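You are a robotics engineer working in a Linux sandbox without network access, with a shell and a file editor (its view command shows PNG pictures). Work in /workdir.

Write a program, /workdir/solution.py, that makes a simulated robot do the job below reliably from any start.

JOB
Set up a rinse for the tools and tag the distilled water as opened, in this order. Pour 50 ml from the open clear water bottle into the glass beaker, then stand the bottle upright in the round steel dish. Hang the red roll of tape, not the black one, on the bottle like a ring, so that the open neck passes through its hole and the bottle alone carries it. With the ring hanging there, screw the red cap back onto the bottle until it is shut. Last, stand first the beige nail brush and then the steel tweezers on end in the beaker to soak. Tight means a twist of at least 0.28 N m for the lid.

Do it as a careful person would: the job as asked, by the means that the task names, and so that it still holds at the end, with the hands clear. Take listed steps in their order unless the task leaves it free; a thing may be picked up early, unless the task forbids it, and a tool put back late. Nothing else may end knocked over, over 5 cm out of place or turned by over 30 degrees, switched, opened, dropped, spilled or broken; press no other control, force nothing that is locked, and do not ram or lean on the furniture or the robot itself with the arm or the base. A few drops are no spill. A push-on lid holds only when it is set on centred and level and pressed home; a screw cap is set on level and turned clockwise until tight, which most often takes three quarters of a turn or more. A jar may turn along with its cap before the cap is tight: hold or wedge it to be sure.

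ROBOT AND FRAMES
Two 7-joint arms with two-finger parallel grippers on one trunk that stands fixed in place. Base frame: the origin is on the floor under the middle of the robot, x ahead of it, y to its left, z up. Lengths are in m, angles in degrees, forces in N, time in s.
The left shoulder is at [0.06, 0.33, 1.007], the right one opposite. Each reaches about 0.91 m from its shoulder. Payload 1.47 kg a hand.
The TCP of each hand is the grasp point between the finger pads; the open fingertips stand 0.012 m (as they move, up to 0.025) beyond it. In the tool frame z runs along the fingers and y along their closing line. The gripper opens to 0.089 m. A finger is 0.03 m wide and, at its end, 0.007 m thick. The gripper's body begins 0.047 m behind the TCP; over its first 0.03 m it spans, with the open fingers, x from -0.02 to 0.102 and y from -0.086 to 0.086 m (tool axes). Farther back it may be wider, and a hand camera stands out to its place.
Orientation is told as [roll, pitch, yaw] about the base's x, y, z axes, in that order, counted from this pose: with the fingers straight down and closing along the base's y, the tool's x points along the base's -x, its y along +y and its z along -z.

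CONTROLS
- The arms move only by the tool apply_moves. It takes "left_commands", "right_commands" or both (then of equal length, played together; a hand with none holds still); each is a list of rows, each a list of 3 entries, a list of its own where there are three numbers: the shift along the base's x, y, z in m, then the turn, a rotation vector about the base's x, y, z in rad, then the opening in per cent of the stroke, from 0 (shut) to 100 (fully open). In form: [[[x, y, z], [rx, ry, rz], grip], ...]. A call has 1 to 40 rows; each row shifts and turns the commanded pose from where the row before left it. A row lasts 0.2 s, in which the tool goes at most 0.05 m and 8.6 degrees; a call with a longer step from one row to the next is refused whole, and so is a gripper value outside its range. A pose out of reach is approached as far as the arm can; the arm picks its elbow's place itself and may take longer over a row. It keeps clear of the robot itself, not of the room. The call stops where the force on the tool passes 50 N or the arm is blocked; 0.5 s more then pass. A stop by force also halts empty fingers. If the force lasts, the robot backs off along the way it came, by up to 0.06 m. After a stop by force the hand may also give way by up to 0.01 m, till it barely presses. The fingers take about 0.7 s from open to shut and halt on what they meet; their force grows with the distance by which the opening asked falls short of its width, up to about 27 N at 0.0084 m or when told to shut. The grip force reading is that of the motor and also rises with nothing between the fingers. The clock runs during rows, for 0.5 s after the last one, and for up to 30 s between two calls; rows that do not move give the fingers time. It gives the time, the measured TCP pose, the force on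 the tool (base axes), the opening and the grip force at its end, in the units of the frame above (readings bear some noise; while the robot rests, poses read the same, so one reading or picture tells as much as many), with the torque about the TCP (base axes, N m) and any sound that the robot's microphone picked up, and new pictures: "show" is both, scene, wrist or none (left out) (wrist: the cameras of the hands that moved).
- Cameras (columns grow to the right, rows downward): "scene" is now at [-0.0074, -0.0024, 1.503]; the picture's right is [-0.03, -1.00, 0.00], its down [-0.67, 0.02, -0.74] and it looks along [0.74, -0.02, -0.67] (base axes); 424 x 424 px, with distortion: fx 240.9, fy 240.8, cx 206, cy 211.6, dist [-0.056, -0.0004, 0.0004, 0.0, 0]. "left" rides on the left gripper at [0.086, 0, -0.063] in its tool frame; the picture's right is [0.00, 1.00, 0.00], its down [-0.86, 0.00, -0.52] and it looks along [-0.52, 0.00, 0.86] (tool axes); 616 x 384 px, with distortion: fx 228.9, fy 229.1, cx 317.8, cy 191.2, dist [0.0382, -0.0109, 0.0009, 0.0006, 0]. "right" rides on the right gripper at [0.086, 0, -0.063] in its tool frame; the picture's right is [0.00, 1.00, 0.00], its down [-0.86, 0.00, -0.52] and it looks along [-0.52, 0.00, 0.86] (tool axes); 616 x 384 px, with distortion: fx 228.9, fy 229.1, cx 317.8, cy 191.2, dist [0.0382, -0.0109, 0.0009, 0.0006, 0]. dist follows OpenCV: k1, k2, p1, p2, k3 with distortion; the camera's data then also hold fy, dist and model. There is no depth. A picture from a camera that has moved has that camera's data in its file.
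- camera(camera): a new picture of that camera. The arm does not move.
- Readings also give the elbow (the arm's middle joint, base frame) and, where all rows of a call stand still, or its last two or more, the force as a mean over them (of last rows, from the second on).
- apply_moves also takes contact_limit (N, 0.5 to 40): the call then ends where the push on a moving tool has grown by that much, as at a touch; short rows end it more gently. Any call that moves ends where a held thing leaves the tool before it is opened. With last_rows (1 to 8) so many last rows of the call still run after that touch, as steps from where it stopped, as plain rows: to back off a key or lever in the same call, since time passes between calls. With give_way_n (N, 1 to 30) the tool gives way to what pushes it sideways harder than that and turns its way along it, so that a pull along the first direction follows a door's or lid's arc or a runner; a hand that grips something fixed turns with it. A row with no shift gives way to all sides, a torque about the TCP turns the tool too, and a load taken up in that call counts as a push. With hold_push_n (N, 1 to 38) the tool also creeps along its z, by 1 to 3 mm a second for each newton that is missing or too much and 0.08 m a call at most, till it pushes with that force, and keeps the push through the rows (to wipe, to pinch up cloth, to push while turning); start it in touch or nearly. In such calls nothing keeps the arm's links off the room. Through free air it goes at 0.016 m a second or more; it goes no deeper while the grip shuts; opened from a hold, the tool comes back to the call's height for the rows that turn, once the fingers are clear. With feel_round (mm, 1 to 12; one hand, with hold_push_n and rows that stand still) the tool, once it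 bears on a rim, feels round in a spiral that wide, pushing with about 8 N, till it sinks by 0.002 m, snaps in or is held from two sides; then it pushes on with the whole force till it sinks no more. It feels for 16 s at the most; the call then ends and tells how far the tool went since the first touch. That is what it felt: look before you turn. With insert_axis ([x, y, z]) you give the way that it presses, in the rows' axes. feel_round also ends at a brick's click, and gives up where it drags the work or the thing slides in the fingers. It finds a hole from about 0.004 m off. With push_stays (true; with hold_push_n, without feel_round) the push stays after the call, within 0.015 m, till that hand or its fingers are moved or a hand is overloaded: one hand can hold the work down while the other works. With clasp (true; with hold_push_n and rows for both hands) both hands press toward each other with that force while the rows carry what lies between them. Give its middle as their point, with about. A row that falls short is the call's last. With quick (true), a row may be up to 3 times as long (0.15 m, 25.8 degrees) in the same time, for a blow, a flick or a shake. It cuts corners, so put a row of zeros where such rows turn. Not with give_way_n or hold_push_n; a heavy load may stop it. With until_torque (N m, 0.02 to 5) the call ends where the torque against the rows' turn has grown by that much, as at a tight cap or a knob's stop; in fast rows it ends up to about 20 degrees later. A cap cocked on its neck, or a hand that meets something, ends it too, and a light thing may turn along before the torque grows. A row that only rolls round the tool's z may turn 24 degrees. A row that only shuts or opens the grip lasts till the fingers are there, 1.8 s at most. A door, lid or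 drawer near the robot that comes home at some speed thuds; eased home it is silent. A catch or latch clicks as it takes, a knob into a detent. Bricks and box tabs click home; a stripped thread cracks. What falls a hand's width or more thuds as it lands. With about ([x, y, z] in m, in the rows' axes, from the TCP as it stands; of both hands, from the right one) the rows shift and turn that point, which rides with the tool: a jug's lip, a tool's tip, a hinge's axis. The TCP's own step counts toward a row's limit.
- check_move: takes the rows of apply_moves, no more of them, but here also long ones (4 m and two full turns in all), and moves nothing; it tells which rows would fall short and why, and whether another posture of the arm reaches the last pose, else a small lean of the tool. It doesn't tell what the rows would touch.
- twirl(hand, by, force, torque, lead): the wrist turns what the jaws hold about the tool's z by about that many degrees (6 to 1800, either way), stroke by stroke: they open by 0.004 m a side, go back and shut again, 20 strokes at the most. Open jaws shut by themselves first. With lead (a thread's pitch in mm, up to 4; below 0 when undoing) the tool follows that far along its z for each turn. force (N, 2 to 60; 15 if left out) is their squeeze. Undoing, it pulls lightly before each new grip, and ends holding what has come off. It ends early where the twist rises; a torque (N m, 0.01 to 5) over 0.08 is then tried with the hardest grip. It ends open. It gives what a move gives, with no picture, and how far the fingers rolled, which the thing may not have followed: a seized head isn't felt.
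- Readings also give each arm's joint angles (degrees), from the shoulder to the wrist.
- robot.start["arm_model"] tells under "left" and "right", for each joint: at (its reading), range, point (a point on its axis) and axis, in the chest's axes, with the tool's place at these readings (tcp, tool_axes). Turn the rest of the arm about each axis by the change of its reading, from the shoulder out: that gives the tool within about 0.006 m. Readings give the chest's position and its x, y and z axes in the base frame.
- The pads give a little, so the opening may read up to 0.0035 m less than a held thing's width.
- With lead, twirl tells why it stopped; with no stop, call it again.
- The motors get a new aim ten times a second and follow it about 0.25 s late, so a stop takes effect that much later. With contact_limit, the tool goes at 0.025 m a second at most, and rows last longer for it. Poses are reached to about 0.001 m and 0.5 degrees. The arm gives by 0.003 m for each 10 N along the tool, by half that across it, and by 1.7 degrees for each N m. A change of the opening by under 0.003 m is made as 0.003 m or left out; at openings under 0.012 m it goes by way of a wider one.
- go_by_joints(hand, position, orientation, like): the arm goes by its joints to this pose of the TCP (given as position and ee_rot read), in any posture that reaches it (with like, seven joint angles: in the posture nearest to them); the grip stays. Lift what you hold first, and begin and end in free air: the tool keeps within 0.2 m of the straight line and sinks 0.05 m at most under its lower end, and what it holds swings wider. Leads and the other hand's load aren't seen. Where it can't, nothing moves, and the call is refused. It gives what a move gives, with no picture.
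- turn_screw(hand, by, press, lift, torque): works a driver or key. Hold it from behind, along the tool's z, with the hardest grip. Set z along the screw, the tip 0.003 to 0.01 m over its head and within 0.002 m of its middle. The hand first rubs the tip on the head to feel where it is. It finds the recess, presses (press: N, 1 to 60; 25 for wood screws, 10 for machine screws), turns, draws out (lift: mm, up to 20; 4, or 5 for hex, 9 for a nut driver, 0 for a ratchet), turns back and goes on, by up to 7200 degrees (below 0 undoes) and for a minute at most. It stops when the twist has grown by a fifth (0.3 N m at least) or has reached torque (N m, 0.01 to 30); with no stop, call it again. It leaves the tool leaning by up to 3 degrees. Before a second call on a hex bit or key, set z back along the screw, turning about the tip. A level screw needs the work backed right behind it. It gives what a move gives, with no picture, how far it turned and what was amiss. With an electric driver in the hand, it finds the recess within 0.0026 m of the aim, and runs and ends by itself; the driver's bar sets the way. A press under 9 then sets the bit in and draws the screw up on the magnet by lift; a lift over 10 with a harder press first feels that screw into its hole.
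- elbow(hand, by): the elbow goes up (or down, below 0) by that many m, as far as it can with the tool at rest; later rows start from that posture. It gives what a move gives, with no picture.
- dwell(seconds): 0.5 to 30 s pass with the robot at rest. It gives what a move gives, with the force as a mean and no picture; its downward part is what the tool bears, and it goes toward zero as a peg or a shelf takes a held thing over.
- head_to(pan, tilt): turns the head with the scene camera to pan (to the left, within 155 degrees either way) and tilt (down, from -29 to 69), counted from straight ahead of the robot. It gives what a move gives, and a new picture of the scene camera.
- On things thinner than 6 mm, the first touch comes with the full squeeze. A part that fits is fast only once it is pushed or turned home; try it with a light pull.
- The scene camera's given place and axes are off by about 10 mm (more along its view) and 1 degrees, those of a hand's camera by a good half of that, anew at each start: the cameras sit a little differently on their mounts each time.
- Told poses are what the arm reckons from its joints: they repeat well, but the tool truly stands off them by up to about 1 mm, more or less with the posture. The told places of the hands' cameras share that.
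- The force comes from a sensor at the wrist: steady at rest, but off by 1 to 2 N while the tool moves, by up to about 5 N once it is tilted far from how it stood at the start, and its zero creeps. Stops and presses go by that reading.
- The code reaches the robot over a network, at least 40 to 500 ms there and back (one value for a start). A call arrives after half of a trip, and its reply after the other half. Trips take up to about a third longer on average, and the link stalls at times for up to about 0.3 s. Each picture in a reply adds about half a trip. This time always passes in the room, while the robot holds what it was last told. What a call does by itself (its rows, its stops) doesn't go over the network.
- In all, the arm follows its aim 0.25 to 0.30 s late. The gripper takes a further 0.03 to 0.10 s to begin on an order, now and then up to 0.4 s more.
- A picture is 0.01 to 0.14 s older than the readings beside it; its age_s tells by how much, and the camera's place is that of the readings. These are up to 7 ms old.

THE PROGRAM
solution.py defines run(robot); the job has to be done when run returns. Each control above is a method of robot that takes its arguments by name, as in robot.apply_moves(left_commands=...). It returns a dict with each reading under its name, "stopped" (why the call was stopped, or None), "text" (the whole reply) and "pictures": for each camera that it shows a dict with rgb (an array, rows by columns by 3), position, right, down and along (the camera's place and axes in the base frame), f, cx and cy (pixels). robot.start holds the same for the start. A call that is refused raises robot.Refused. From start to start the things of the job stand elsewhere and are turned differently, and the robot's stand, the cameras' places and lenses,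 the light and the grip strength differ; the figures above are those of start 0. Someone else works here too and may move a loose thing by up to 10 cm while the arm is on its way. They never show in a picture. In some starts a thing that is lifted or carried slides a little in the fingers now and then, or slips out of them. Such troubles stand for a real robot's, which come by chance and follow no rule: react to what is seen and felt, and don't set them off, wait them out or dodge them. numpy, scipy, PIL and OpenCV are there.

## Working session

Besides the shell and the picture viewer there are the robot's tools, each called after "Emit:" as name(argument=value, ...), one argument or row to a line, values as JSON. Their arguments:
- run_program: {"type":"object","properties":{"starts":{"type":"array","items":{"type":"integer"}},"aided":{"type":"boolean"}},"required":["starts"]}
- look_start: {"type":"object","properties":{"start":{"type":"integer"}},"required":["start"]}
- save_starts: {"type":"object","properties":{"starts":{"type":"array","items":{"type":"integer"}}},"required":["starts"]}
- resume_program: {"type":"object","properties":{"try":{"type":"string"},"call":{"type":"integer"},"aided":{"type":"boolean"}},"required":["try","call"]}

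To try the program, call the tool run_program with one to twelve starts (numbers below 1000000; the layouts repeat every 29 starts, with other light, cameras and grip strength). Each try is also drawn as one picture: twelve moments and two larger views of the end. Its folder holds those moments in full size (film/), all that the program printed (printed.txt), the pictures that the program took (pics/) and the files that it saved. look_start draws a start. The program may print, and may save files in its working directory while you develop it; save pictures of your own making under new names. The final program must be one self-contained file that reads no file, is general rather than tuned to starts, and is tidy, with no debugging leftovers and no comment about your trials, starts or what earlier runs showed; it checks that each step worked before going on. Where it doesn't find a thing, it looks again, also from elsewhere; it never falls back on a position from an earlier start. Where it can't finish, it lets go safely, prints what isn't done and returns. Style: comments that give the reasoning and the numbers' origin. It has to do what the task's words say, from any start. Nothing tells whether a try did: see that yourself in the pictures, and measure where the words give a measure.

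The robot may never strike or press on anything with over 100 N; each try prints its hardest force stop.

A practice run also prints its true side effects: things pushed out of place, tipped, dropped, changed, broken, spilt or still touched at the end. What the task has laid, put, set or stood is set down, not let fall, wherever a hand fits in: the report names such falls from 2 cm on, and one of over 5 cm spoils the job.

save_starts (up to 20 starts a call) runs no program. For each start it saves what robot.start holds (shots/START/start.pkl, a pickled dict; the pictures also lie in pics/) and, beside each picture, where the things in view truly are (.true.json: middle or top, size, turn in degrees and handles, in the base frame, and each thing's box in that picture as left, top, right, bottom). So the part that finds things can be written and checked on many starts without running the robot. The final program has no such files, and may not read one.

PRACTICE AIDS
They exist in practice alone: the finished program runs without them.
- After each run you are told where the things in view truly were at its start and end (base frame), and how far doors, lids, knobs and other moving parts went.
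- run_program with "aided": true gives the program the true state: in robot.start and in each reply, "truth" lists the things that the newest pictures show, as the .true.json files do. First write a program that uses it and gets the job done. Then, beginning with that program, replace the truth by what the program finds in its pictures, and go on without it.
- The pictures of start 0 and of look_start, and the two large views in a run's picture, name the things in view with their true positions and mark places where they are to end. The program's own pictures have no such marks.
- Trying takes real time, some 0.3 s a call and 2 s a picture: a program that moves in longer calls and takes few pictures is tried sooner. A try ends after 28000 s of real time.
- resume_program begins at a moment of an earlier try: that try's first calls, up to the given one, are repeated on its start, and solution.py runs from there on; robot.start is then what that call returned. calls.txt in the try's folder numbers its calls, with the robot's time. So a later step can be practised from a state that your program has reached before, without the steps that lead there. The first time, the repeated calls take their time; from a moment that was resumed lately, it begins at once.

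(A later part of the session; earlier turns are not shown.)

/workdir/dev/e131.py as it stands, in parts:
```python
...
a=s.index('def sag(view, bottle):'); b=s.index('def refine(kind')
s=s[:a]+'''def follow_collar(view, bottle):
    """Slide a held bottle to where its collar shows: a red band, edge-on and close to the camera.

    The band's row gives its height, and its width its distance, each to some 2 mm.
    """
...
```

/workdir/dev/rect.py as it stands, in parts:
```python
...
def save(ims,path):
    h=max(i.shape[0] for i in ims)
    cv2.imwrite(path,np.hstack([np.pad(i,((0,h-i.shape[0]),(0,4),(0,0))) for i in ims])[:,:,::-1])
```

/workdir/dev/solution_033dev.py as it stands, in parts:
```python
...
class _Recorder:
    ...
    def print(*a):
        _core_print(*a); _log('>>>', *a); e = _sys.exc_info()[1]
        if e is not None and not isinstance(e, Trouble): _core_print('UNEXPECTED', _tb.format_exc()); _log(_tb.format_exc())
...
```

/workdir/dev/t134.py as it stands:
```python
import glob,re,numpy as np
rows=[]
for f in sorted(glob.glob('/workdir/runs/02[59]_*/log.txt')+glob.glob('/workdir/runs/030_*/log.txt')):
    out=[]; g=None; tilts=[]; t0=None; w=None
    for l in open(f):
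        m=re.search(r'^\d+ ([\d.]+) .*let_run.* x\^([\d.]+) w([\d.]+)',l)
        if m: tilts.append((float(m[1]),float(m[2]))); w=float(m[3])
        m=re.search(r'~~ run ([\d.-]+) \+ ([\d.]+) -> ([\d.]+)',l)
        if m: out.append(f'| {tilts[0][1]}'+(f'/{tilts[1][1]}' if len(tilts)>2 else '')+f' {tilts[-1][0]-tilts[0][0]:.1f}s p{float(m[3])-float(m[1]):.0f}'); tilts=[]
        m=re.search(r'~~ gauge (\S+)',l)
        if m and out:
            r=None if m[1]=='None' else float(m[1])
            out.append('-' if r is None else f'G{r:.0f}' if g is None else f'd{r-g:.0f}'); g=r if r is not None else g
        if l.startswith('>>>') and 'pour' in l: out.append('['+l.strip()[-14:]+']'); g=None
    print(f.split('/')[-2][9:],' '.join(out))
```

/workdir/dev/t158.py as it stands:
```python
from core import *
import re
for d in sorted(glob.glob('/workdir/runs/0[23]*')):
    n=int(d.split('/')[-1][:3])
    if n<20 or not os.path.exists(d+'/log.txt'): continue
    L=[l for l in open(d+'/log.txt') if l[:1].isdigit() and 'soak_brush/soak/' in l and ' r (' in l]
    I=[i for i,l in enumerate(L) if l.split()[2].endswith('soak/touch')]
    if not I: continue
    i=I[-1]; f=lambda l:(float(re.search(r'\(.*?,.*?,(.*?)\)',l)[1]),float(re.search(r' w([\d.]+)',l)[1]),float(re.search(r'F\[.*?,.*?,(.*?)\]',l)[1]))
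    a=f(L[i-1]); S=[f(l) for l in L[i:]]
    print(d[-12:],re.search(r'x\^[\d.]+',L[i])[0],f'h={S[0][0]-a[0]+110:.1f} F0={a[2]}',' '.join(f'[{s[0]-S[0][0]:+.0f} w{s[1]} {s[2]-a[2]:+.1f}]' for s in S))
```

Emit:
run_program(
  starts=[367,375,376,377,378,379,380,381,382,383,384,385],
)

```text
start 367: the program ran to its end; ended at 412 s after 230 calls; force stops 0; side effects: none; picture: runs/036_start367/film.png
truly, at the start (base frame, m): distilled water bottle middle [0.596, -0.015, 0.871], turned 170.0 degrees; lab beaker middle [0.63, -0.128, 0.797], turned -119.0 degrees; parts dish top [0.597, 0.279, 0.764], turned -81.0 degrees; insulating tape middle [0.535, 0.482, 0.759], turned 176.0 degrees; nail brush middle [0.728, -0.107, 0.767], turned 116.0 degrees; beaker top [0.629, -0.129, 0.754], turned -119.0 degrees; tweezers middle [0.549, -0.455, 0.754], turned -164.0 degrees
truly, at the end (base frame, m): distilled water bottle middle [0.599, 0.282, 0.885], turned 175.0 degrees; lab beaker middle [0.63, -0.128, 0.797], turned -119.0 degrees; parts dish top [0.597, 0.279, 0.764], turned -81.0 degrees; insulating tape middle [0.6, 0.281, 0.975], turned 117.0 degrees; nail brush middle [0.63, -0.119, 0.801], turned 81.0 degrees; tweezers middle [0.628, -0.145, 0.813], turned -99.0 degrees; lid middle [0.599, 0.282, 1.0], turned 93.0 degrees; insulating tape middle [0.625, 0.46, 0.759], turned -90.0 degrees; steel parts dish middle [0.597, 0.279, 0.771], turned -81.0 degrees; soldering iron middle [0.823, 0.422, 0.788], turned -90.0 degrees; rechargeable battery middle [0.791, -0.484, 0.757], turned -76.0 degrees; rechargeable battery middle [0.798, -0.406, 0.757], turned -81.0 degrees; rechargeable battery middle [0.812, -0.445, 0.757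], turned -98.0 degrees; rechargeable battery middle [0.806, -0.523, 0.757], turned -101.0 degrees; iron stand middle [0.822, 0.417, 0.773], turned -90.0 degrees; second charger bay spring middle [0.846, -0.356, 0.784], slid to -0.0 (shut 0.0, open 0.004)
truly, parts that move: soldering station switch turns from 0 (shut) to 44 (open) degrees: -0 at the start, -0 to -0 on the way, -0 at the end; copy socket jaw slides from 0 (shut) to 5 (open) mm: 0 at the start, 0 to 0 on the way, 0 at the end; tester dial turns from 0 (shut) to 180 (open) degrees: 0 at the start, 0 to 0 on the way, 0 at the end; tester bay spring slides from 0 (shut) to 4 (open) mm: -0 at the start, -0 to -0 on the way, -0 at the end; write button slides from 0 (shut) to 3 (open) mm: -0 at the start, -0 to -0 on the way, -0 at the end; copy socket lever turns from 0 (shut) to 80 (open) degrees: 0 at the start, 0 to 0 on the way, 0 at the end; check button slides from 0 (shut) to 3 (open) mm: -0 at the start, -0 to -0 on the way, -0 at the end; temperature dial turns from 0 (shut) to 270 (open) degrees: 0 at the start, 0 to 0 on the way, 0 at the end
poured 50 ml
stand the nail brush in the beaker: the nail brush slipped out of the fingers
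done

start 375: the program ran to its end; ended at 464 s after 203 calls; force stops 0; side effects: none; picture: runs/036_start375/film.png
truly, at the start (base frame, m): distilled water bottle middle [0.669, 0.019, 0.871], turned 92.0 degrees; lab beaker middle [0.72, -0.225, 0.797], turned 153.0 degrees; parts dish top [0.598, 0.319, 0.764], turned -83.0 degrees; insulating tape middle [0.729, 0.458, 0.759], turned 32.0 degrees; nail brush middle [0.586, -0.366, 0.767], turned 97.0 degrees; beaker top [0.718, -0.224, 0.754], turned 153.0 degrees; tweezers middle [0.699, -0.325, 0.754], turned 160.0 degrees; lid middle [0.57, 0.17, 0.761], turned -90.0 degrees
truly, at the end (base frame, m): distilled water bottle middle [0.6, 0.32, 0.885], turned 114.0 degrees; lab beaker middle [0.72, -0.225, 0.797], turned 153.0 degrees; parts dish top [0.598, 0.319, 0.764], turned -83.0 degrees; insulating tape middle [0.599, 0.321, 0.976], turned -89.0 degrees; nail brush middle [0.723, -0.233, 0.801], turned 121.0 degrees; beaker top [0.718, -0.224, 0.754], turned 153.0 degrees; tweezers middle [0.703, -0.218, 0.808], turned 51.0 degrees; lid middle [0.6, 0.32, 1.0], turned 152.0 degrees; insulating tape middle [0.625, 0.51, 0.759], turned -90.0 degrees; steel parts dish middle [0.598, 0.319, 0.771], turned -83.0 degrees; soldering iron middle [0.823, 0.472, 0.788], turned -90.0 degrees; rechargeable battery middle [0.791, -0.434, 0.757], turned -76.0 degrees; rechargeable battery middle [0.806, -0.473, 0.757], turned -101.0 degrees; rechargeable battery middle [0.798, -0.356, 0.757], turned -81.0 degrees; rechargeable battery middle [0.812, -0.395, 0.757], turned -98.0 degrees; iron stand middle [0.822, 0.467, 0.773], turned -90.0 degrees
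truly, parts that move: tester bay spring slides from 0 (shut) to 4 (open) mm: -0 at the start, -0 to -0 on the way, -0 at the end; tester dial turns from 0 (shut) to 180 (open) degrees: 0 at the start, 0 to 0 on the way, 0 at the end; copy socket jaw slides from 0 (shut) to 5 (open) mm: 0 at the start, 0 to 0 on the way, 0 at the end; write button slides from 0 (shut) to 3 (open) mm: -0 at the start, -0 to -0 on the way, -0 at the end; check button slides from 0 (shut) to 3 (open) mm: -0 at the start, -0 to -0 on the way, -0 at the end; copy socket lever turns from 0 (shut) to 80 (open) degrees: 0 at the start, 0 to 0 on the way, 0 at the end; fume fan switch turns from 0 (shut) to 44 (open) degrees: -0 at the start, -0 to -0 on the way, -0 at the end; eraser drawer slides from 0 (shut) to 100 (open) mm: 0 at the start, 0 to 0 on the way, 0 at the end
poured 52 ml
done

start 376: the program ran to its end; ended at 483 s after 246 calls; force stops 0; side effects: none; picture: runs/036_start376/film.png
truly, at the start (base frame, m): distilled water bottle middle [0.677, -0.021, 0.871], turned -30.0 degrees; lab beaker middle [0.569, -0.106, 0.797], turned 170.0 degrees; parts dish top [0.665, 0.22, 0.764], turned -90.0 degrees; insulating tape middle [0.626, 0.578, 0.759], turned -90.0 degrees; nail brush middle [0.604, -0.273, 0.767], turned 173.0 degrees; beaker top [0.567, -0.106, 0.754], turned 170.0 degrees; tweezers middle [0.561, -0.431, 0.754], turned -25.0 degrees; lid middle [0.57, 0.12, 0.761], turned -90.0 degrees
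truly, at the end (base frame, m): distilled water bottle middle [0.664, 0.222, 0.885], turned -48.0 degrees; lab beaker middle [0.569, -0.106, 0.797], turned 170.0 degrees; parts dish top [0.665, 0.22, 0.764], turned -90.0 degrees; insulating tape middle [0.664, 0.222, 0.975], turned -138.0 degrees; nail brush middle [0.566, -0.1, 0.801], turned 87.0 degrees; beaker top [0.567, -0.106, 0.754], turned 170.0 degrees; tweezers middle [0.574, -0.131, 0.814], turned 100.0 degrees; lid middle [0.664, 0.222, 1.0], turned 168.0 degrees; insulating tape middle [0.625, 0.46, 0.759], turned -90.0 degrees; soldering iron middle [0.822, 0.422, 0.788], turned -90.0 degrees; rechargeable battery middle [0.791, -0.484, 0.757], turned -76.0 degrees; steel parts dish middle [0.665, 0.22, 0.771], turned -90.0 degrees; rechargeable battery middle [0.798, -0.406, 0.757], turned -81.0 degrees; rechargeable battery middle [0.812, -0.445, 0.757], turned -98.0 degrees; rechargeable battery middle [0.806, -0.523, 0.757], turned -101.0 degrees; iron stand middle [0.822, 0.418, 0.773], turned -90.0 degrees
truly, parts that move: soldering station switch turns from 0 (shut) to 44 (open) degrees: -0 at the start, -0 to -0 on the way, -0 at the end; copy socket jaw slides from 0 (shut) to 5 (open) mm: 0 at the start, 0 to 0 on the way, 0 at the end; tester dial turns from 0 (shut) to 180 (open) degrees: 0 at the start, 0 to 0 on the way, 0 at the end; tester bay spring slides from 0 (shut) to 4 (open) mm: -0 at the start, -0 to -0 on the way, -0 at the end; check button slides from 0 (shut) to 3 (open) mm: -0 at the start, -0 to -0 on the way, -0 at the end; eraser timer dial turns from 0 (shut) to 270 (open) degrees: 0 at the start, 0 to 0 on the way, 0 at the end; master socket lever turns from 0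 (shut) to 80 (open) degrees: 80 at the start, 80 to 80 on the way, 80 at the end; copy socket lever turns from 0 (shut) to 80 (open) degrees: 0 at the start, 0 to 0 on the way, 0 at the end
poured 49 ml
stand the tweezers in the beaker: lost sight of the tweezers
done

start 377: the program ran to its end; ended at 442 s after 236 calls; force stops 0; side effects: none; picture: runs/036_start377/film.png
truly, at the start (base frame, m): distilled water bottle middle [0.656, 0.072, 0.871], turned 106.0 degrees; lab beaker middle [0.59, -0.234, 0.797], turned 161.0 degrees; parts dish top [0.665, 0.22, 0.764], turned -90.0 degrees; insulating tape middle [0.529, 0.31, 0.759], turned -80.0 degrees; nail brush middle [0.573, -0.352, 0.767], turned -148.0 degrees; beaker top [0.588, -0.233, 0.754], turned 161.0 degrees; tweezers middle [0.646, -0.481, 0.754], turned 177.0 degrees; lid middle [0.57, 0.12, 0.761], turned -90.0 degrees
truly, at the end (base frame, m): distilled water bottle middle [0.668, 0.221, 0.885], turned 104.0 degrees; lab beaker middle [0.59, -0.234, 0.797], turned 161.0 degrees; parts dish top [0.665, 0.22, 0.764], turned -90.0 degrees; insulating tape middle [0.668, 0.221, 0.975], turned -16.0 degrees; nail brush middle [0.59, -0.225, 0.801], turned 59.0 degrees; beaker top [0.588, -0.233, 0.754], turned 161.0 degrees; tweezers middle [0.576, -0.241, 0.807], turned -38.0 degrees; lid middle [0.668, 0.221, 1.0], turned 155.0 degrees; insulating tape middle [0.625, 0.46, 0.759], turned -90.0 degrees; soldering iron middle [0.823, 0.422, 0.788], turned -90.0 degrees; steel parts dish middle [0.665, 0.22, 0.771], turned -90.0 degrees; rechargeable battery middle [0.791, -0.484, 0.757], turned -76.0 degrees; rechargeable battery middle [0.798, -0.406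, 0.757], turned -81.0 degrees; rechargeable battery middle [0.812, -0.445, 0.757], turned -98.0 degrees; iron stand middle [0.822, 0.417, 0.773], turned -90.0 degrees; rechargeable battery middle [0.806, -0.523, 0.757], turned -101.0 degrees
truly, parts that move: soldering station switch turns from 0 (shut) to 44 (open) degrees: -0 at the start, -0 to -0 on the way, -0 at the end; copy socket jaw slides from 0 (shut) to 5 (open) mm: 0 at the start, 0 to 0 on the way, 0 at the end; tester dial turns from 0 (shut) to 180 (open) degrees: 0 at the start, 0 to 0 on the way, 0 at the end; tester bay spring slides from 0 (shut) to 4 (open) mm: -0 at the start, -0 to -0 on the way, -0 at the end; second charger bay spring slides from 0 (shut) to 4 (open) mm: -0 at the start, -0 to -0 on the way, -0 at the end; check button slides from 0 (shut) to 3 (open) mm: -0 at the start, -0 to -0 on the way, -0 at the end; copy socket lever turns from 0 (shut) to 80 (open) degrees: 0 at the start, 0 to 0 on the way, 0 at the end; eraser timer dial turns from 0 (shut) to 270 (open) degrees: 0 at the start, 0 to 0 on the way, 0 at the end
poured 50 ml
stand the tweezers in the beaker: the tweezers slipped out of the fingers
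stand the tweezers in the beaker: the tweezers had been moved
stand the tweezers in the beaker: the tweezers slipped out of the fingers
done

start 378: the program ran to its end; ended at 487 s after 224 calls; force stops 0; side effects: none; picture: runs/036_start378/film.png
truly, at the start (base frame, m): distilled water bottle middle [0.538, -0.078, 0.871], turned -71.0 degrees; lab beaker middle [0.544, -0.197, 0.797], turned -173.0 degrees; parts dish top [0.665, 0.22, 0.764], turned -90.0 degrees; insulating tape middle [0.716, 0.356, 0.759], turned 99.0 degrees; nail brush middle [0.57, -0.399, 0.767], turned -165.0 degrees; beaker top [0.542, -0.197, 0.754], turned -173.0 degrees; tweezers middle [0.656, -0.294, 0.754], turned -27.0 degrees; lid middle [0.57, 0.12, 0.761], turned -90.0 degrees
truly, at the end (base frame, m): distilled water bottle middle [0.667, 0.221, 0.885], turned -74.0 degrees; lab beaker middle [0.544, -0.197, 0.797], turned -173.0 degrees; parts dish top [0.665, 0.22, 0.764], turned -90.0 degrees; insulating tape middle [0.667, 0.221, 0.975], turned 76.0 degrees; nail brush middle [0.541, -0.187, 0.801], turned 87.0 degrees; beaker top [0.542, -0.197, 0.754], turned -173.0 degrees; tweezers middle [0.544, -0.223, 0.814], turned 80.0 degrees; lid middle [0.667, 0.221, 1.0], turned 156.0 degrees; insulating tape middle [0.625, 0.46, 0.759], turned -90.0 degrees; soldering iron middle [0.823, 0.422, 0.788], turned -90.0 degrees; rechargeable battery middle [0.791, -0.484, 0.757], turned -76.0 degrees; steel parts dish middle [0.665, 0.22, 0.771], turned -90.0 degrees; rechargeable battery middle [0.798, -0.406, 0.757], turned -81.0 degrees; rechargeable battery middle [0.812, -0.445, 0.757], turned -98.0 degrees; rechargeable battery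 middle [0.806, -0.523, 0.757], turned -101.0 degrees; iron stand middle [0.822, 0.417, 0.773], turned -90.0 degrees
truly, parts that move: soldering station switch turns from 0 (shut) to 44 (open) degrees: -0 at the start, -0 to -0 on the way, -0 at the end; copy socket jaw slides from 0 (shut) to 5 (open) mm: 0 at the start, 0 to 0 on the way, 0 at the end; tester dial turns from 0 (shut) to 180 (open) degrees: 0 at the start, 0 to 0 on the way, 0 at the end; tester bay spring slides from 0 (shut) to 4 (open) mm: -0 at the start, -0 to -0 on the way, -0 at the end; copy socket lever turns from 0 (shut) to 80 (open) degrees: 0 at the start, 0 to 0 on the way, 0 at the end; fume fan switch turns from 0 (shut) to 44 (open) degrees: -0 at the start, -0 to -0 on the way, -0 at the end; fan rotor turns from 0 (shut) to 360 (open) degrees: 0 at the start, 0 to 0 on the way, 0 at the end; first charger bay spring slides from 0 (shut) to 4 (open) mm: -0 at the start, -0 to -0 on the way, -0 at the end
poured 50 ml
stand the nail brush in the beaker: the nail brush had been moved
done

start 379: the program ran to its end; ended at 451 s after 227 calls; force stops 0; side effects: none; picture: runs/036_start379/film.png
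truly, at the start (base frame, m): distilled water bottle middle [0.648, 0.023, 0.871], turned 77.0 degrees; lab beaker middle [0.64, -0.09, 0.797], turned -81.0 degrees; parts dish top [0.594, 0.232, 0.764], turned 90.0 degrees; insulating tape middle [0.68, 0.439, 0.759], turned 116.0 degrees; nail brush middle [0.525, -0.067, 0.767], turned -10.0 degrees; beaker top [0.64, -0.092, 0.754], turned -81.0 degrees; tweezers middle [0.536, -0.34, 0.754], turned 126.0 degrees; lid middle [0.52, 0.12, 0.761], turned -90.0 degrees
truly, at the end (base frame, m): distilled water bottle middle [0.594, 0.238, 0.885], turned 110.0 degrees; lab beaker middle [0.64, -0.09, 0.797], turned -81.0 degrees; parts dish top [0.594, 0.232, 0.764], turned 90.0 degrees; insulating tape middle [0.594, 0.238, 0.975], turned 170.0 degrees; nail brush middle [0.643, -0.087, 0.801], turned -114.0 degrees; beaker top [0.64, -0.092, 0.754], turned -81.0 degrees; lid middle [0.594, 0.238, 1.0], turned -174.0 degrees; insulating tape middle [0.575, 0.46, 0.759], turned -90.0 degrees; soldering iron middle [0.773, 0.422, 0.788], turned -90.0 degrees; rechargeable battery middle [0.741, -0.484, 0.757], turned -76.0 degrees; rechargeable battery middle [0.748, -0.406, 0.757], turned -81.0 degrees; steel parts dish middle [0.594, 0.232, 0.771], turned 90.0 degrees; rechargeable battery middle [0.762, -0.445, 0.757], turned -98.0 degrees; iron stand middle [0.772, 0.417, 0.773], turned -90.0 degrees; second charger bay spring middle [0.796, -0.356, 0.784], slid to -0.0 (shut 0.0, open 0.004); rechargeable battery middle [0.756, -0.523, 0.757], turned -101.0 degrees
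truly, parts that move: soldering station switch turns from 0 (shut) to 44 (open) degrees: -0 at the start, -0 to -0 on the way, -0 at the end; copy socket jaw slides from 0 (shut) to 5 (open) mm: 0 at the start, 0 to 0 on the way, 0 at the end; tester dial turns from 0 (shut) to 180 (open) degrees: 0 at the start, 0 to 0 on the way, 0 at the end; tester bay spring slides from 0 (shut) to 4 (open) mm: -0 at the start, -0 to -0 on the way, -0 at the end; check button slides from 0 (shut) to 3 (open) mm: -0 at the start, -0 to -0 on the way, -0 at the end; eraser timer dial turns from 0 (shut) to 270 (open) degrees: 0 at the start, 0 to 0 on the way, 0 at the end; copy socket lever turns from 0 (shut) to 80 (open) degrees: 0 at the start, 0 to 0 on the way, 0 at the end; master socket lever turns from 0 (shut) to 80 (open) degrees: 80 at the start, 80 to 80 on the way, 80 at the end
poured 48 ml
done

start 380: the program ran to its end; ended at 426 s after 204 calls; force stops 0; side effects: none; picture: runs/036_start380/film.png
truly, at the start (base frame, m): distilled water bottle middle [0.567, -0.057, 0.871], turned 170.0 degrees; lab beaker middle [0.731, -0.374, 0.797], turned 38.0 degrees; parts dish top [0.665, 0.17, 0.764], turned -90.0 degrees; insulating tape middle [0.558, 0.295, 0.759], turned -77.0 degrees; nail brush middle [0.688, -0.509, 0.767], turned 111.0 degrees; beaker top [0.732, -0.373, 0.754], turned 38.0 degrees; tweezers middle [0.543, -0.176, 0.754], turned 47.0 degrees
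truly, at the end (base frame, m): distilled water bottle middle [0.668, 0.167, 0.885], turned 165.0 degrees; lab beaker middle [0.73, -0.374, 0.797], turned 38.0 degrees; parts dish top [0.665, 0.17, 0.764], turned -90.0 degrees; insulating tape middle [0.668, 0.167, 0.975], turned -15.0 degrees; nail brush middle [0.74, -0.366, 0.801], turned 38.0 degrees; beaker top [0.732, -0.373, 0.754], turned 38.0 degrees; tweezers middle [0.716, -0.375, 0.808], turned -67.0 degrees; lid middle [0.668, 0.167, 0.999], turned 175.0 degrees; insulating tape middle [0.625, 0.41, 0.759], turned -90.0 degrees; soldering iron middle [0.823, 0.372, 0.788], turned -90.0 degrees; rechargeable battery middle [0.798, -0.456, 0.757], turned -81.0 degrees; rechargeable battery middle [0.791, -0.534, 0.757], turned -76.0 degrees; second charger bay spring middle [0.846, -0.406, 0.784], slid to -0.0 (shut 0.0, open 0.004); rechargeable battery middle [0.812, -0.495, 0.757], turned -98.0 degrees; first charger bay spring middle [0.846, -0.364, 0.784], slid to -0.0 (shut 0.0, open 0.004); iron stand middle [0.822, 0.367, 0.773], turned -90.0 degrees
truly, parts that move: soldering station switch turns from 0 (shut) to 44 (open) degrees: -0 at the start, -0 to -0 on the way, -0 at the end; copy socket jaw slides from 0 (shut) to 5 (open) mm: 0 at the start, 0 to 0 on the way, 0 at the end; tester bay spring slides from 0 (shut) to 4 (open) mm: -0 at the start, -0 to -0 on the way, -0 at the end; tester dial turns from 0 (shut) to 180 (open) degrees: 0 at the start, 0 to 0 on the way, 0 at the end; copy socket lever turns from 0 (shut) to 80 (open) degrees: 0 at the start, 0 to 0 on the way, 0 at the end; contact cleaner bottle trigger turns from 0 (shut) to 20 (open) degrees: -0 at the start, -0 to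 -0 on the way, -0 at the end; write button slides from 0 (shut) to 3 (open) mm: -0 at the start, -0 to -0 on the way, -0 at the end; first charger bay spring slides from 0 (shut) to 4 (open) mm: -0 at the start, -0 to -0 on the way, -0 at the end
poured 50 ml
done

start 381: the program ran to its end; ended at 467 s after 221 calls; force stops 0; side effects: none; picture: runs/036_start381/film.png
truly, at the start (base frame, m): distilled water bottle middle [0.565, -0.025, 0.871], turned 39.0 degrees; lab beaker middle [0.638, 0.092, 0.797], turned -173.0 degrees; parts dish top [0.578, 0.284, 0.764], turned 139.0 degrees; insulating tape middle [0.643, 0.546, 0.759], turned -106.0 degrees; nail brush middle [0.589, -0.452, 0.767], turned 150.0 degrees; beaker top [0.636, 0.092, 0.754], turned -173.0 degrees; tweezers middle [0.588, -0.33, 0.754], turned 59.0 degrees; lid middle [0.52, 0.12, 0.761], turned -90.0 degrees
truly, at the end (base frame, m): distilled water bottle middle [0.579, 0.289, 0.885], turned 55.0 degrees; lab beaker middle [0.638, 0.092, 0.797], turned -173.0 degrees; parts dish top [0.578, 0.284, 0.764], turned 139.0 degrees; insulating tape middle [0.578, 0.288, 0.976], turned -76.0 degrees; nail brush middle [0.638, 0.099, 0.801], turned -111.0 degrees; lid middle [0.579, 0.289, 1.0], turned 169.0 degrees; insulating tape middle [0.575, 0.46, 0.759], turned -90.0 degrees; steel parts dish middle [0.578, 0.284, 0.771], turned 139.0 degrees; soldering iron middle [0.773, 0.422, 0.788], turned -90.0 degrees; rechargeable battery middle [0.741, -0.484, 0.757], turned -76.0 degrees; rechargeable battery middle [0.748, -0.406, 0.757], turned -81.0 degrees; rechargeable battery middle [0.762, -0.445, 0.757], turned -98.0 degrees; second charger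 bay spring middle [0.796, -0.356, 0.784], slid to -0.0 (shut 0.0, open 0.004); iron stand middle [0.772, 0.417, 0.773], turned -90.0 degrees; rechargeable battery middle [0.756, -0.523, 0.757], turned -101.0 degrees; first charger bay spring middle [0.796, -0.314, 0.784], slid to -0.0 (shut 0.0, open 0.004)
truly, parts that move: soldering station switch turns from 0 (shut) to 44 (open) degrees: -0 at the start, -0 to -0 on the way, -0 at the end; copy socket jaw slides from 0 (shut) to 5 (open) mm: 0 at the start, 0 to 0 on the way, 0 at the end; tester dial turns from 0 (shut) to 180 (open) degrees: 0 at the start, 0 to 0 on the way, 0 at the end; write button slides from 0 (shut) to 3 (open) mm: -0 at the start, -0 to -0 on the way, -0 at the end; tester bay spring slides from 0 (shut) to 4 (open) mm: -0 at the start, -0 to -0 on the way, -0 at the end; check button slides from 0 (shut) to 3 (open) mm: -0 at the start, -0 to -0 on the way, -0 at the end; copy socket lever turns from 0 (shut) to 80 (open) degrees: 0 at the start, 0 to 0 on the way, 0 at the end; eraser timer dial turns from 0 (shut) to 270 (open) degrees: 0 at the start, 0 to 0 on the way, 0 at the end
poured 50 ml
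stand the tweezers in the beaker: the tweezers slipped out of the fingers
done

start 382: the program ran to its end; ended at 413 s after 203 calls; force stops 0; side effects: none; picture: runs/036_start382/film.png
truly, at the start (base frame, m): distilled water bottle middle [0.594, -0.027, 0.871], turned -105.0 degrees; lab beaker middle [0.607, -0.194, 0.797], turned 9.0 degrees; parts dish top [0.665, 0.17, 0.764], turned -90.0 degrees; insulating tape middle [0.677, 0.324, 0.759], turned -172.0 degrees; nail brush middle [0.714, -0.285, 0.767], turned -81.0 degrees; beaker top [0.609, -0.194, 0.754], turned 9.0 degrees; tweezers middle [0.596, -0.114, 0.754], turned -161.0 degrees
truly, at the end (base frame, m): distilled water bottle middle [0.667, 0.17, 0.885], turned -106.0 degrees; lab beaker middle [0.607, -0.194, 0.797], turned 9.0 degrees; parts dish top [0.665, 0.17, 0.764], turned -90.0 degrees; insulating tape middle [0.667, 0.17, 0.975], turned -166.0 degrees; nail brush middle [0.608, -0.186, 0.801], turned -84.0 degrees; beaker top [0.609, -0.194, 0.754], turned 9.0 degrees; tweezers middle [0.603, -0.22, 0.814], turned 80.0 degrees; lid middle [0.667, 0.17, 1.0], turned 171.0 degrees; insulating tape middle [0.625, 0.41, 0.759], turned -90.0 degrees; soldering iron middle [0.823, 0.372, 0.788], turned -90.0 degrees; rechargeable battery middle [0.798, -0.456, 0.757], turned -81.0 degrees; rechargeable battery middle [0.791, -0.534, 0.757], turned -76.0 degrees; second charger bay spring middle [0.846, -0.406, 0.784], slid to -0.0 (shut 0.0, open 0.004); rechargeable battery middle [0.812, -0.495, 0.757], turned -98.0 degrees; first charger bay spring middle [0.846, -0.364, 0.784], slid to -0.0 (shut 0.0, open 0.004); iron stand middle [0.822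, 0.367, 0.773], turned -90.0 degrees
truly, parts that move: soldering station switch turns from 0 (shut) to 44 (open) degrees: -0 at the start, -0 to -0 on the way, -0 at the end; copy socket jaw slides from 0 (shut) to 5 (open) mm: 0 at the start, 0 to 0 on the way, 0 at the end; tester bay spring slides from 0 (shut) to 4 (open) mm: -0 at the start, -0 to -0 on the way, -0 at the end; second charger bay spring slides from 0 (shut) to 4 (open) mm: -0 at the start, -0 to -0 on the way, -0 at the end; tester dial turns from 0 (shut) to 180 (open) degrees: 0 at the start, 0 to 0 on the way, 0 at the end; check button slides from 0 (shut) to 3 (open) mm: -0 at the start, -0 to -0 on the way, -0 at the end; copy socket lever turns from 0 (shut) to 80 (open) degrees: 0 at the start, 0 to 0 on the way, 0 at the end; fume fan switch turns from 0 (shut) to 44 (open) degrees: -0 at the start, -0 to -0 on the way, -0 at the end
poured 50 ml
done

start 383: the program ran to its end; ended at 469 s after 218 calls; force stops 0; side effects: none; picture: runs/036_start383/film.png
truly, at the start (base frame, m): distilled water bottle middle [0.559, -0.009, 0.871], turned 107.0 degrees; lab beaker middle [0.721, -0.216, 0.797], turned 83.0 degrees; parts dish top [0.665, 0.22, 0.764], turned -90.0 degrees; insulating tape middle [0.658, 0.349, 0.759], turned 99.0 degrees; nail brush middle [0.688, -0.467, 0.767], turned 56.0 degrees; beaker top [0.721, -0.214, 0.754], turned 83.0 degrees; tweezers middle [0.608, -0.321, 0.754], turned 74.0 degrees
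truly, at the end (base frame, m): distilled water bottle middle [0.666, 0.224, 0.885], turned 105.0 degrees; lab beaker middle [0.721, -0.216, 0.797], turned 83.0 degrees; parts dish top [0.665, 0.22, 0.764], turned -90.0 degrees; insulating tape middle [0.666, 0.224, 0.975], turned -45.0 degrees; nail brush middle [0.724, -0.208, 0.801], turned -128.0 degrees; beaker top [0.721, -0.214, 0.754], turned 83.0 degrees; tweezers middle [0.707, -0.237, 0.814], turned 60.0 degrees; lid middle [0.666, 0.224, 1.0], turned 170.0 degrees; insulating tape middle [0.625, 0.46, 0.759], turned -90.0 degrees; soldering iron middle [0.823, 0.422, 0.788], turned -90.0 degrees; rechargeable battery middle [0.791, -0.484, 0.757], turned -76.0 degrees; steel parts dish middle [0.665, 0.22, 0.771], turned -90.0 degrees; rechargeable battery middle [0.798, -0.406, 0.757], turned -81.0 degrees; rechargeable battery middle [0.812, -0.445, 0.757], turned -98.0 degrees; rechargeable battery middle [0.806, -0.523, 0.757], turned -101.0 degrees; iron stand middle [0.822, 0.417, 0.773], turned -90.0 degrees
truly, parts that move: soldering station switch turns from 0 (shut) to 44 (open) degrees: -0 at the start, -0 to -0 on the way, -0 at the end; copy socket jaw slides from 0 (shut) to 5 (open) mm: 0 at the start, 0 to 0 on the way, 0 at the end; tester dial turns from 0 (shut) to 180 (open) degrees: 0 at the start, 0 to 0 on the way, 0 at the end; tester bay spring slides from 0 (shut) to 4 (open) mm: -0 at the start, -0 to -0 on the way, -0 at the end; copy socket lever turns from 0 (shut) to 80 (open) degrees: 0 at the start, 0 to 0 on the way, 0 at the end; write button slides from 0 (shut) to 3 (open) mm: -0 at the start, -0 to -0 on the way, -0 at the end; check button slides from 0 (shut)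 to 3 (open) mm: -0 at the start, -0 to -0 on the way, -0 at the end; fume fan switch turns from 0 (shut) to 44 (open) degrees: -0 at the start, -0 to -0 on the way, -0 at the end
poured 51 ml
done

start 384: the program ran to its end; ended at 388 s after 214 calls; force stops 0; side effects: none; picture: runs/036_start384/film.png
truly, at the start (base frame, m): distilled water bottle middle [0.685, 0.06, 0.871], turned -135.0 degrees; lab beaker middle [0.552, -0.054, 0.797], turned -38.0 degrees; parts dish top [0.665, 0.22, 0.764], turned -90.0 degrees; insulating tape middle [0.626, 0.557, 0.759], turned -130.0 degrees; nail brush middle [0.603, -0.191, 0.767], turned 47.0 degrees; tweezers middle [0.556, -0.5, 0.754], turned 53.0 degrees
truly, at the end (base frame, m): distilled water bottle middle [0.665, 0.223, 0.885], turned -165.0 degrees; lab beaker middle [0.552, -0.054, 0.797], turned -38.0 degrees; parts dish top [0.665, 0.22, 0.764], turned -90.0 degrees; insulating tape middle [0.665, 0.223, 0.975], turned -135.0 degrees; nail brush middle [0.555, -0.046, 0.801], turned -111.0 degrees; beaker top [0.553, -0.055, 0.754], turned -38.0 degrees; tweezers middle [0.536, -0.065, 0.809], turned -44.0 degrees; lid middle [0.665, 0.223, 1.0], turned 166.0 degrees; insulating tape middle [0.625, 0.46, 0.759], turned -90.0 degrees; soldering iron middle [0.823, 0.422, 0.788], turned -90.0 degrees; steel parts dish middle [0.665, 0.22, 0.771], turned -90.0 degrees; rechargeable battery middle [0.791, -0.484, 0.757], turned -76.0 degrees; rechargeable battery middle [0.798, -0.406, 0.757], turned -81.0 degrees; rechargeable battery middle [0.812, -0.445, 0.757], turned -98.0 degrees; iron stand middle [0.822, 0.417, 0.773], turned -90.0 degrees; rechargeable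 battery middle [0.806, -0.523, 0.757], turned -101.0 degrees
truly, parts that move: soldering station switch turns from 0 (shut) to 44 (open) degrees: -0 at the start, -0 to -0 on the way, -0 at the end; copy socket jaw slides from 0 (shut) to 5 (open) mm: 0 at the start, 0 to 0 on the way, 0 at the end; tester dial turns from 0 (shut) to 180 (open) degrees: 0 at the start, 0 to 0 on the way, 0 at the end; tester bay spring slides from 0 (shut) to 4 (open) mm: -0 at the start, -0 to -0 on the way, -0 at the end; check button slides from 0 (shut) to 3 (open) mm: -0 at the start, -0 to -0 on the way, -0 at the end; write button slides from 0 (shut) to 3 (open) mm: -0 at the start, -0 to -0 on the way, -0 at the end; eraser timer dial turns from 0 (shut) to 270 (open) degrees: 0 at the start, 0 to 0 on the way, 0 at the end; fume fan switch turns from 0 (shut) to 44 (open) degrees: -0 at the start, -0 to -0 on the way, -0 at the end
poured 49 ml
done

start 385: the program ran to its end; ended at 497 s after 244 calls; force stops 0; side effects: none; picture: runs/036_start385/film.png
truly, at the start (base frame, m): distilled water bottle middle [0.681, 0.039, 0.871], turned 18.0 degrees; lab beaker middle [0.64, -0.087, 0.797], turned 5.0 degrees; parts dish top [0.568, 0.272, 0.764], turned 85.0 degrees; insulating tape middle [0.538, 0.565, 0.759], turned -29.0 degrees; nail brush middle [0.68, -0.348, 0.767], turned -157.0 degrees; beaker top [0.642, -0.087, 0.754], turned 5.0 degrees; tweezers middle [0.549, -0.351, 0.754], turned -175.0 degrees
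truly, at the end (base frame, m): distilled water bottle middle [0.57, 0.272, 0.885], turned 55.0 degrees; lab beaker middle [0.64, -0.087, 0.797], turned 5.0 degrees; parts dish top [0.568, 0.272, 0.764], turned 85.0 degrees; insulating tape middle [0.57, 0.272, 0.975], turned -125.0 degrees; nail brush middle [0.645, -0.084, 0.801], turned 49.0 degrees; beaker top [0.642, -0.087, 0.754], turned 5.0 degrees; tweezers middle [0.624, -0.104, 0.814], turned 80.0 degrees; lid middle [0.57, 0.272, 1.0], turned 157.0 degrees; insulating tape middle [0.625, 0.46, 0.759], turned -90.0 degrees; steel parts dish middle [0.568, 0.272, 0.771], turned 85.0 degrees; soldering iron middle [0.822, 0.422, 0.788], turned -90.0 degrees; rechargeable battery middle [0.791, -0.484, 0.757], turned -76.0 degrees; rechargeable battery middle [0.798, -0.406, 0.757], turned -81.0 degrees; rechargeable battery middle [0.812, -0.445, 0.757], turned -98.0 degrees; rechargeable battery middle [0.806, -0.523, 0.757], turned -101.0 degrees; iron stand middle [0.822, 0.418, 0.773], turned -90.0 degrees
truly, parts that move: soldering station switch turns from 0 (shut) to 44 (open) degrees: -0 at the start, -0 to -0 on the way, -0 at the end; copy socket jaw slides from 0 (shut) to 5 (open) mm: 0 at the start, 0 to 0 on the way, 0 at the end; tester dial turns from 0 (shut) to 180 (open) degrees: 0 at the start, 0 to 0 on the way, 0 at the end; tester bay spring slides from 0 (shut) to 4 (open) mm: -0 at the start, -0 to -0 on the way, -0 at the end; eraser timer dial turns from 0 (shut) to 270 (open) degrees: 0 at the start, 0 to 0 on the way, 0 at the end; copy socket lever turns from 0 (shut) to 80 (open) degrees: 0 at the start, 0 to 0 on the way, 0 at the end; check button slides from 0 (shut) to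 3 (open) mm: -0 at the start, -0 to -0 on the way, -0 at the end; write button slides from 0 (shut) to 3 (open) mm: -0 at the start, -0 to -0 on the way, -0 at the end
poured 50 ml
hang the red tape on the bottle: the red tape had been moved
stand the tweezers in the beaker: the tweezers slipped out of the fingers
done
```

```bash
cd /workdir/dev; export OMP_NUM_THREADS=1 OPENBLAS_NUM_THREADS=1; python3 t158.py | grep "^036" | cut -c1-170; python3 t134.py 2>/dev/null | grep 036 | cut -c1-160; for s in 379 381; do grep -v "fit \|cand\|weight\|can_reach" ../runs/036_start$s/log.txt | sed 's/persist\///; s/ q\[.*\]//' | grep "soak_tweezers\|>>>" | tail -22 | cut -c1-140; echo; done; cat endpics.py | head -30
```

```text
>>> poured 48 ml
205 408.4 soak_tweezers/soak/take/reach_for/close_in/go/move r (567.2,-384.7,894.8) x^90.2 w29.6 F[-0.1,-0.1,-0.1]
206 0.0 soak_tweezers/soak/take/reach_for/close_in/look right
207 411.5 soak_tweezers/soak/take/reach_for/close_in/move r (565.8,-382.4,805.1) x^90.2 w29.6 F[0.0,-0.1,0.1]
208 0.0 soak_tweezers/soak/take/reach_for/close_in/look right
209 415.0 soak_tweezers/soak/take/reach_for/close_in/touch r (567.3,-383.7,776.4) x^89.8 w29.6 F[-0.2,-0.3,0.2]
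210 416.4 soak_tweezers/soak/take/lift/seize/move r (567.3,-383.7,776.3) x^89.8 w4.4 F[0.0,-0.2,0.1]
211 417.9 soak_tweezers/soak/take/lift/back_out/move r (566.5,-383.8,831.0) x^89.8 w4.4 F[-0.1,-0.1,-0.3]
212 0.0 soak_tweezers/soak/take/lift/look right
214 425.3 soak_tweezers/soak/go/move r (726.9,-243.8,993.6) x^0.4 w4.4 F[-0.6,0.4,0.4]
215 0.0 soak_tweezers/soak/look right
216 428.2 soak_tweezers/soak/move r (624.0,-133.4,993.6) x^0.0 w4.4 F[-0.1,0.3,0.7]
217 0.0 soak_tweezers/soak/look right
218 436.3 soak_tweezers/soak/let_into_beaker/touch r (624.4,-133.2,867.9) x^0.4 w4.4 F[-0.1,0.4,1.2] STOP stopped in row 35 (right hand): th
219 437.3 soak_tweezers/soak/let_into_beaker/move r (624.3,-133.4,870.1) x^0.3 w4.4 F[-0.4,0.3,0.5]
220 438.5 soak_tweezers/soak/let_into_beaker/move r (624.3,-133.4,869.8) x^0.6 w22.1 F[-0.4,0.3,0.8]
221 439.4 soak_tweezers/soak/deliver/release/move r (624.3,-133.4,869.9) x^0.6 w22.1 F[-0.2,0.2,0.6]
222 441.6 soak_tweezers/soak/deliver/back_out/move r (612.7,-193.0,929.4) x^0.6 w22.1 F[-0.2,0.2,0.5]
224 445.7 soak_tweezers/watch/go/move r (639.6,-122.4,949.9) x^65.1 w88.7 F[-0.2,0.0,0.3]
225 0.0 soak_tweezers/watch/look right
>>> done

196 417.0 soak_tweezers/soak/take/reach_for/close_in/where/watch/go/move r (617.0,-98.3,996.1) x^65.2 w88.9 F[0.0,0.6,0.6]
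197 0.0 soak_tweezers/soak/take/reach_for/close_in/where/watch/look right
199 423.0 soak_tweezers/soak/take/reach_for/close_in/go/move r (666.0,-116.9,895.2) x^89.9 w29.6 F[-0.2,0.5,0.4]
200 0.0 soak_tweezers/soak/take/reach_for/close_in/look right
201 425.6 soak_tweezers/soak/take/reach_for/close_in/move r (668.3,-117.6,805.9) x^90.0 w29.6 F[0.2,0.6,0.1]
202 0.0 soak_tweezers/soak/take/reach_for/close_in/look right
203 429.0 soak_tweezers/soak/take/reach_for/close_in/touch r (667.7,-118.2,775.5) x^89.9 w29.6 F[0.3,-0.1,0.4]
204 430.5 soak_tweezers/soak/take/lift/seize/move r (667.7,-118.2,775.6) x^89.9 w4.4 F[0.4,-0.3,0.5]
205 432.2 soak_tweezers/soak/take/lift/back_out/move r (668.2,-118.1,831.0) x^89.9 w4.4 F[0.2,0.4,0.4]
206 0.0 soak_tweezers/soak/take/lift/look right
208 438.7 soak_tweezers/soak/go/move r (730.3,-59.8,992.4) x^0.4 w4.4 F[0.7,-0.8,-2.2]
209 0.0 soak_tweezers/soak/look right
210 441.8 soak_tweezers/soak/move r (627.3,50.6,992.7) x^0.4 w4.4 F[0.6,-0.9,-2.4]
211 0.0 soak_tweezers/soak/look right
212 450.2 soak_tweezers/soak/let_into_beaker/touch r (628.0,50.7,867.2) x^0.4 w4.4 F[0.7,-0.5,-1.7] STOP stopped in row 35 (right hand): the
213 451.4 soak_tweezers/soak/let_into_beaker/move r (627.9,50.6,869.0) x^0.4 w4.4 F[0.6,-0.3,-2.3]
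214 452.7 soak_tweezers/soak/let_into_beaker/move r (627.9,50.6,869.0) x^0.0 w22.1 F[0.9,-0.7,-2.5]
215 453.8 soak_tweezers/soak/deliver/release/move r (627.9,50.6,869.1) x^0.0 w22.1 F[0.8,-0.5,-2.3]
216 456.1 soak_tweezers/soak/deliver/back_out/move r (617.0,-8.8,928.8) x^0.0 w22.1 F[0.7,-0.8,-2.0]
218 459.9 soak_tweezers/watch/go/move r (634.9,61.7,952.1) x^64.8 w88.9 F[0.4,-0.4,-0.8]
219 0.0 soak_tweezers/watch/look right
>>> done

# the last picture of the beaker of each run
from t89 import *
out=[]
for d in sorted(sum((glob.glob(f'/workdir/runs/{a}*') for a in sys.argv[1:]),[])):
    log=open(d+'/log.txt').read()
    if '>>> done' not in log: continue
    R=Run(d); m=re.findall(r'fit beaker [01]\.\d\d at \((.*?),(.*?),',log)[-1]; b=pose([float(m[0])/1000,float(m[1])/1000,BENCH])
    im=virt(R.view(R.looks()[-1]),b,300,0.085,0.08); cv2.putText(im,d.split('/')[-1],(2,14),0,.5,(255,0,0)); out.append(im)
sheet(out,6 if len(out)>8 else 4)
```

```bash
cd /workdir; python3 - <<'E'
from PIL import Image
import glob
ims=[Image.open(f'/workdir/runs/036_start{s}/film.png') for s in (379,381)]
print(ims[0].size, sorted(glob.glob('/workdir/runs/036_start379/film/*')))
W,H=ims[0].size
c=[im.crop((0,int(H*0.55),W,H)) for im in ims]
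o=Image.new('RGB',(W,sum(x.size[1] for x in c)))
o.paste(c[0],(0,0)); o.paste(c[1],(0,c[0].size[1])); o.save('/workdir/v/a.png'); print(o.size)
E
```

```text
(1280, 1000) ['/workdir/runs/036_start379/film/00_0s.png', '/workdir/runs/036_start379/film/01_28s.png', '/workdir/runs/036_start379/film/02_49s.png', '/workdir/runs/036_start379/film/03_72s.png', '/workdir/runs/036_start379/film/04_93s.png', '/workdir/runs/036_start379/film/05_125s.png', '/workdir/runs/036_start379/film/06_151s.png', '/workdir/runs/036_start379/film/07_189s.png', '/workdir/runs/036_start379/film/08_238s.png', '/workdir/runs/036_start379/film/09_304s.png', '/workdir/runs/036_start379/film/10_373s.png', '/workdir/runs/036_start379/film/11_451s.png']
(1280, 900)
```

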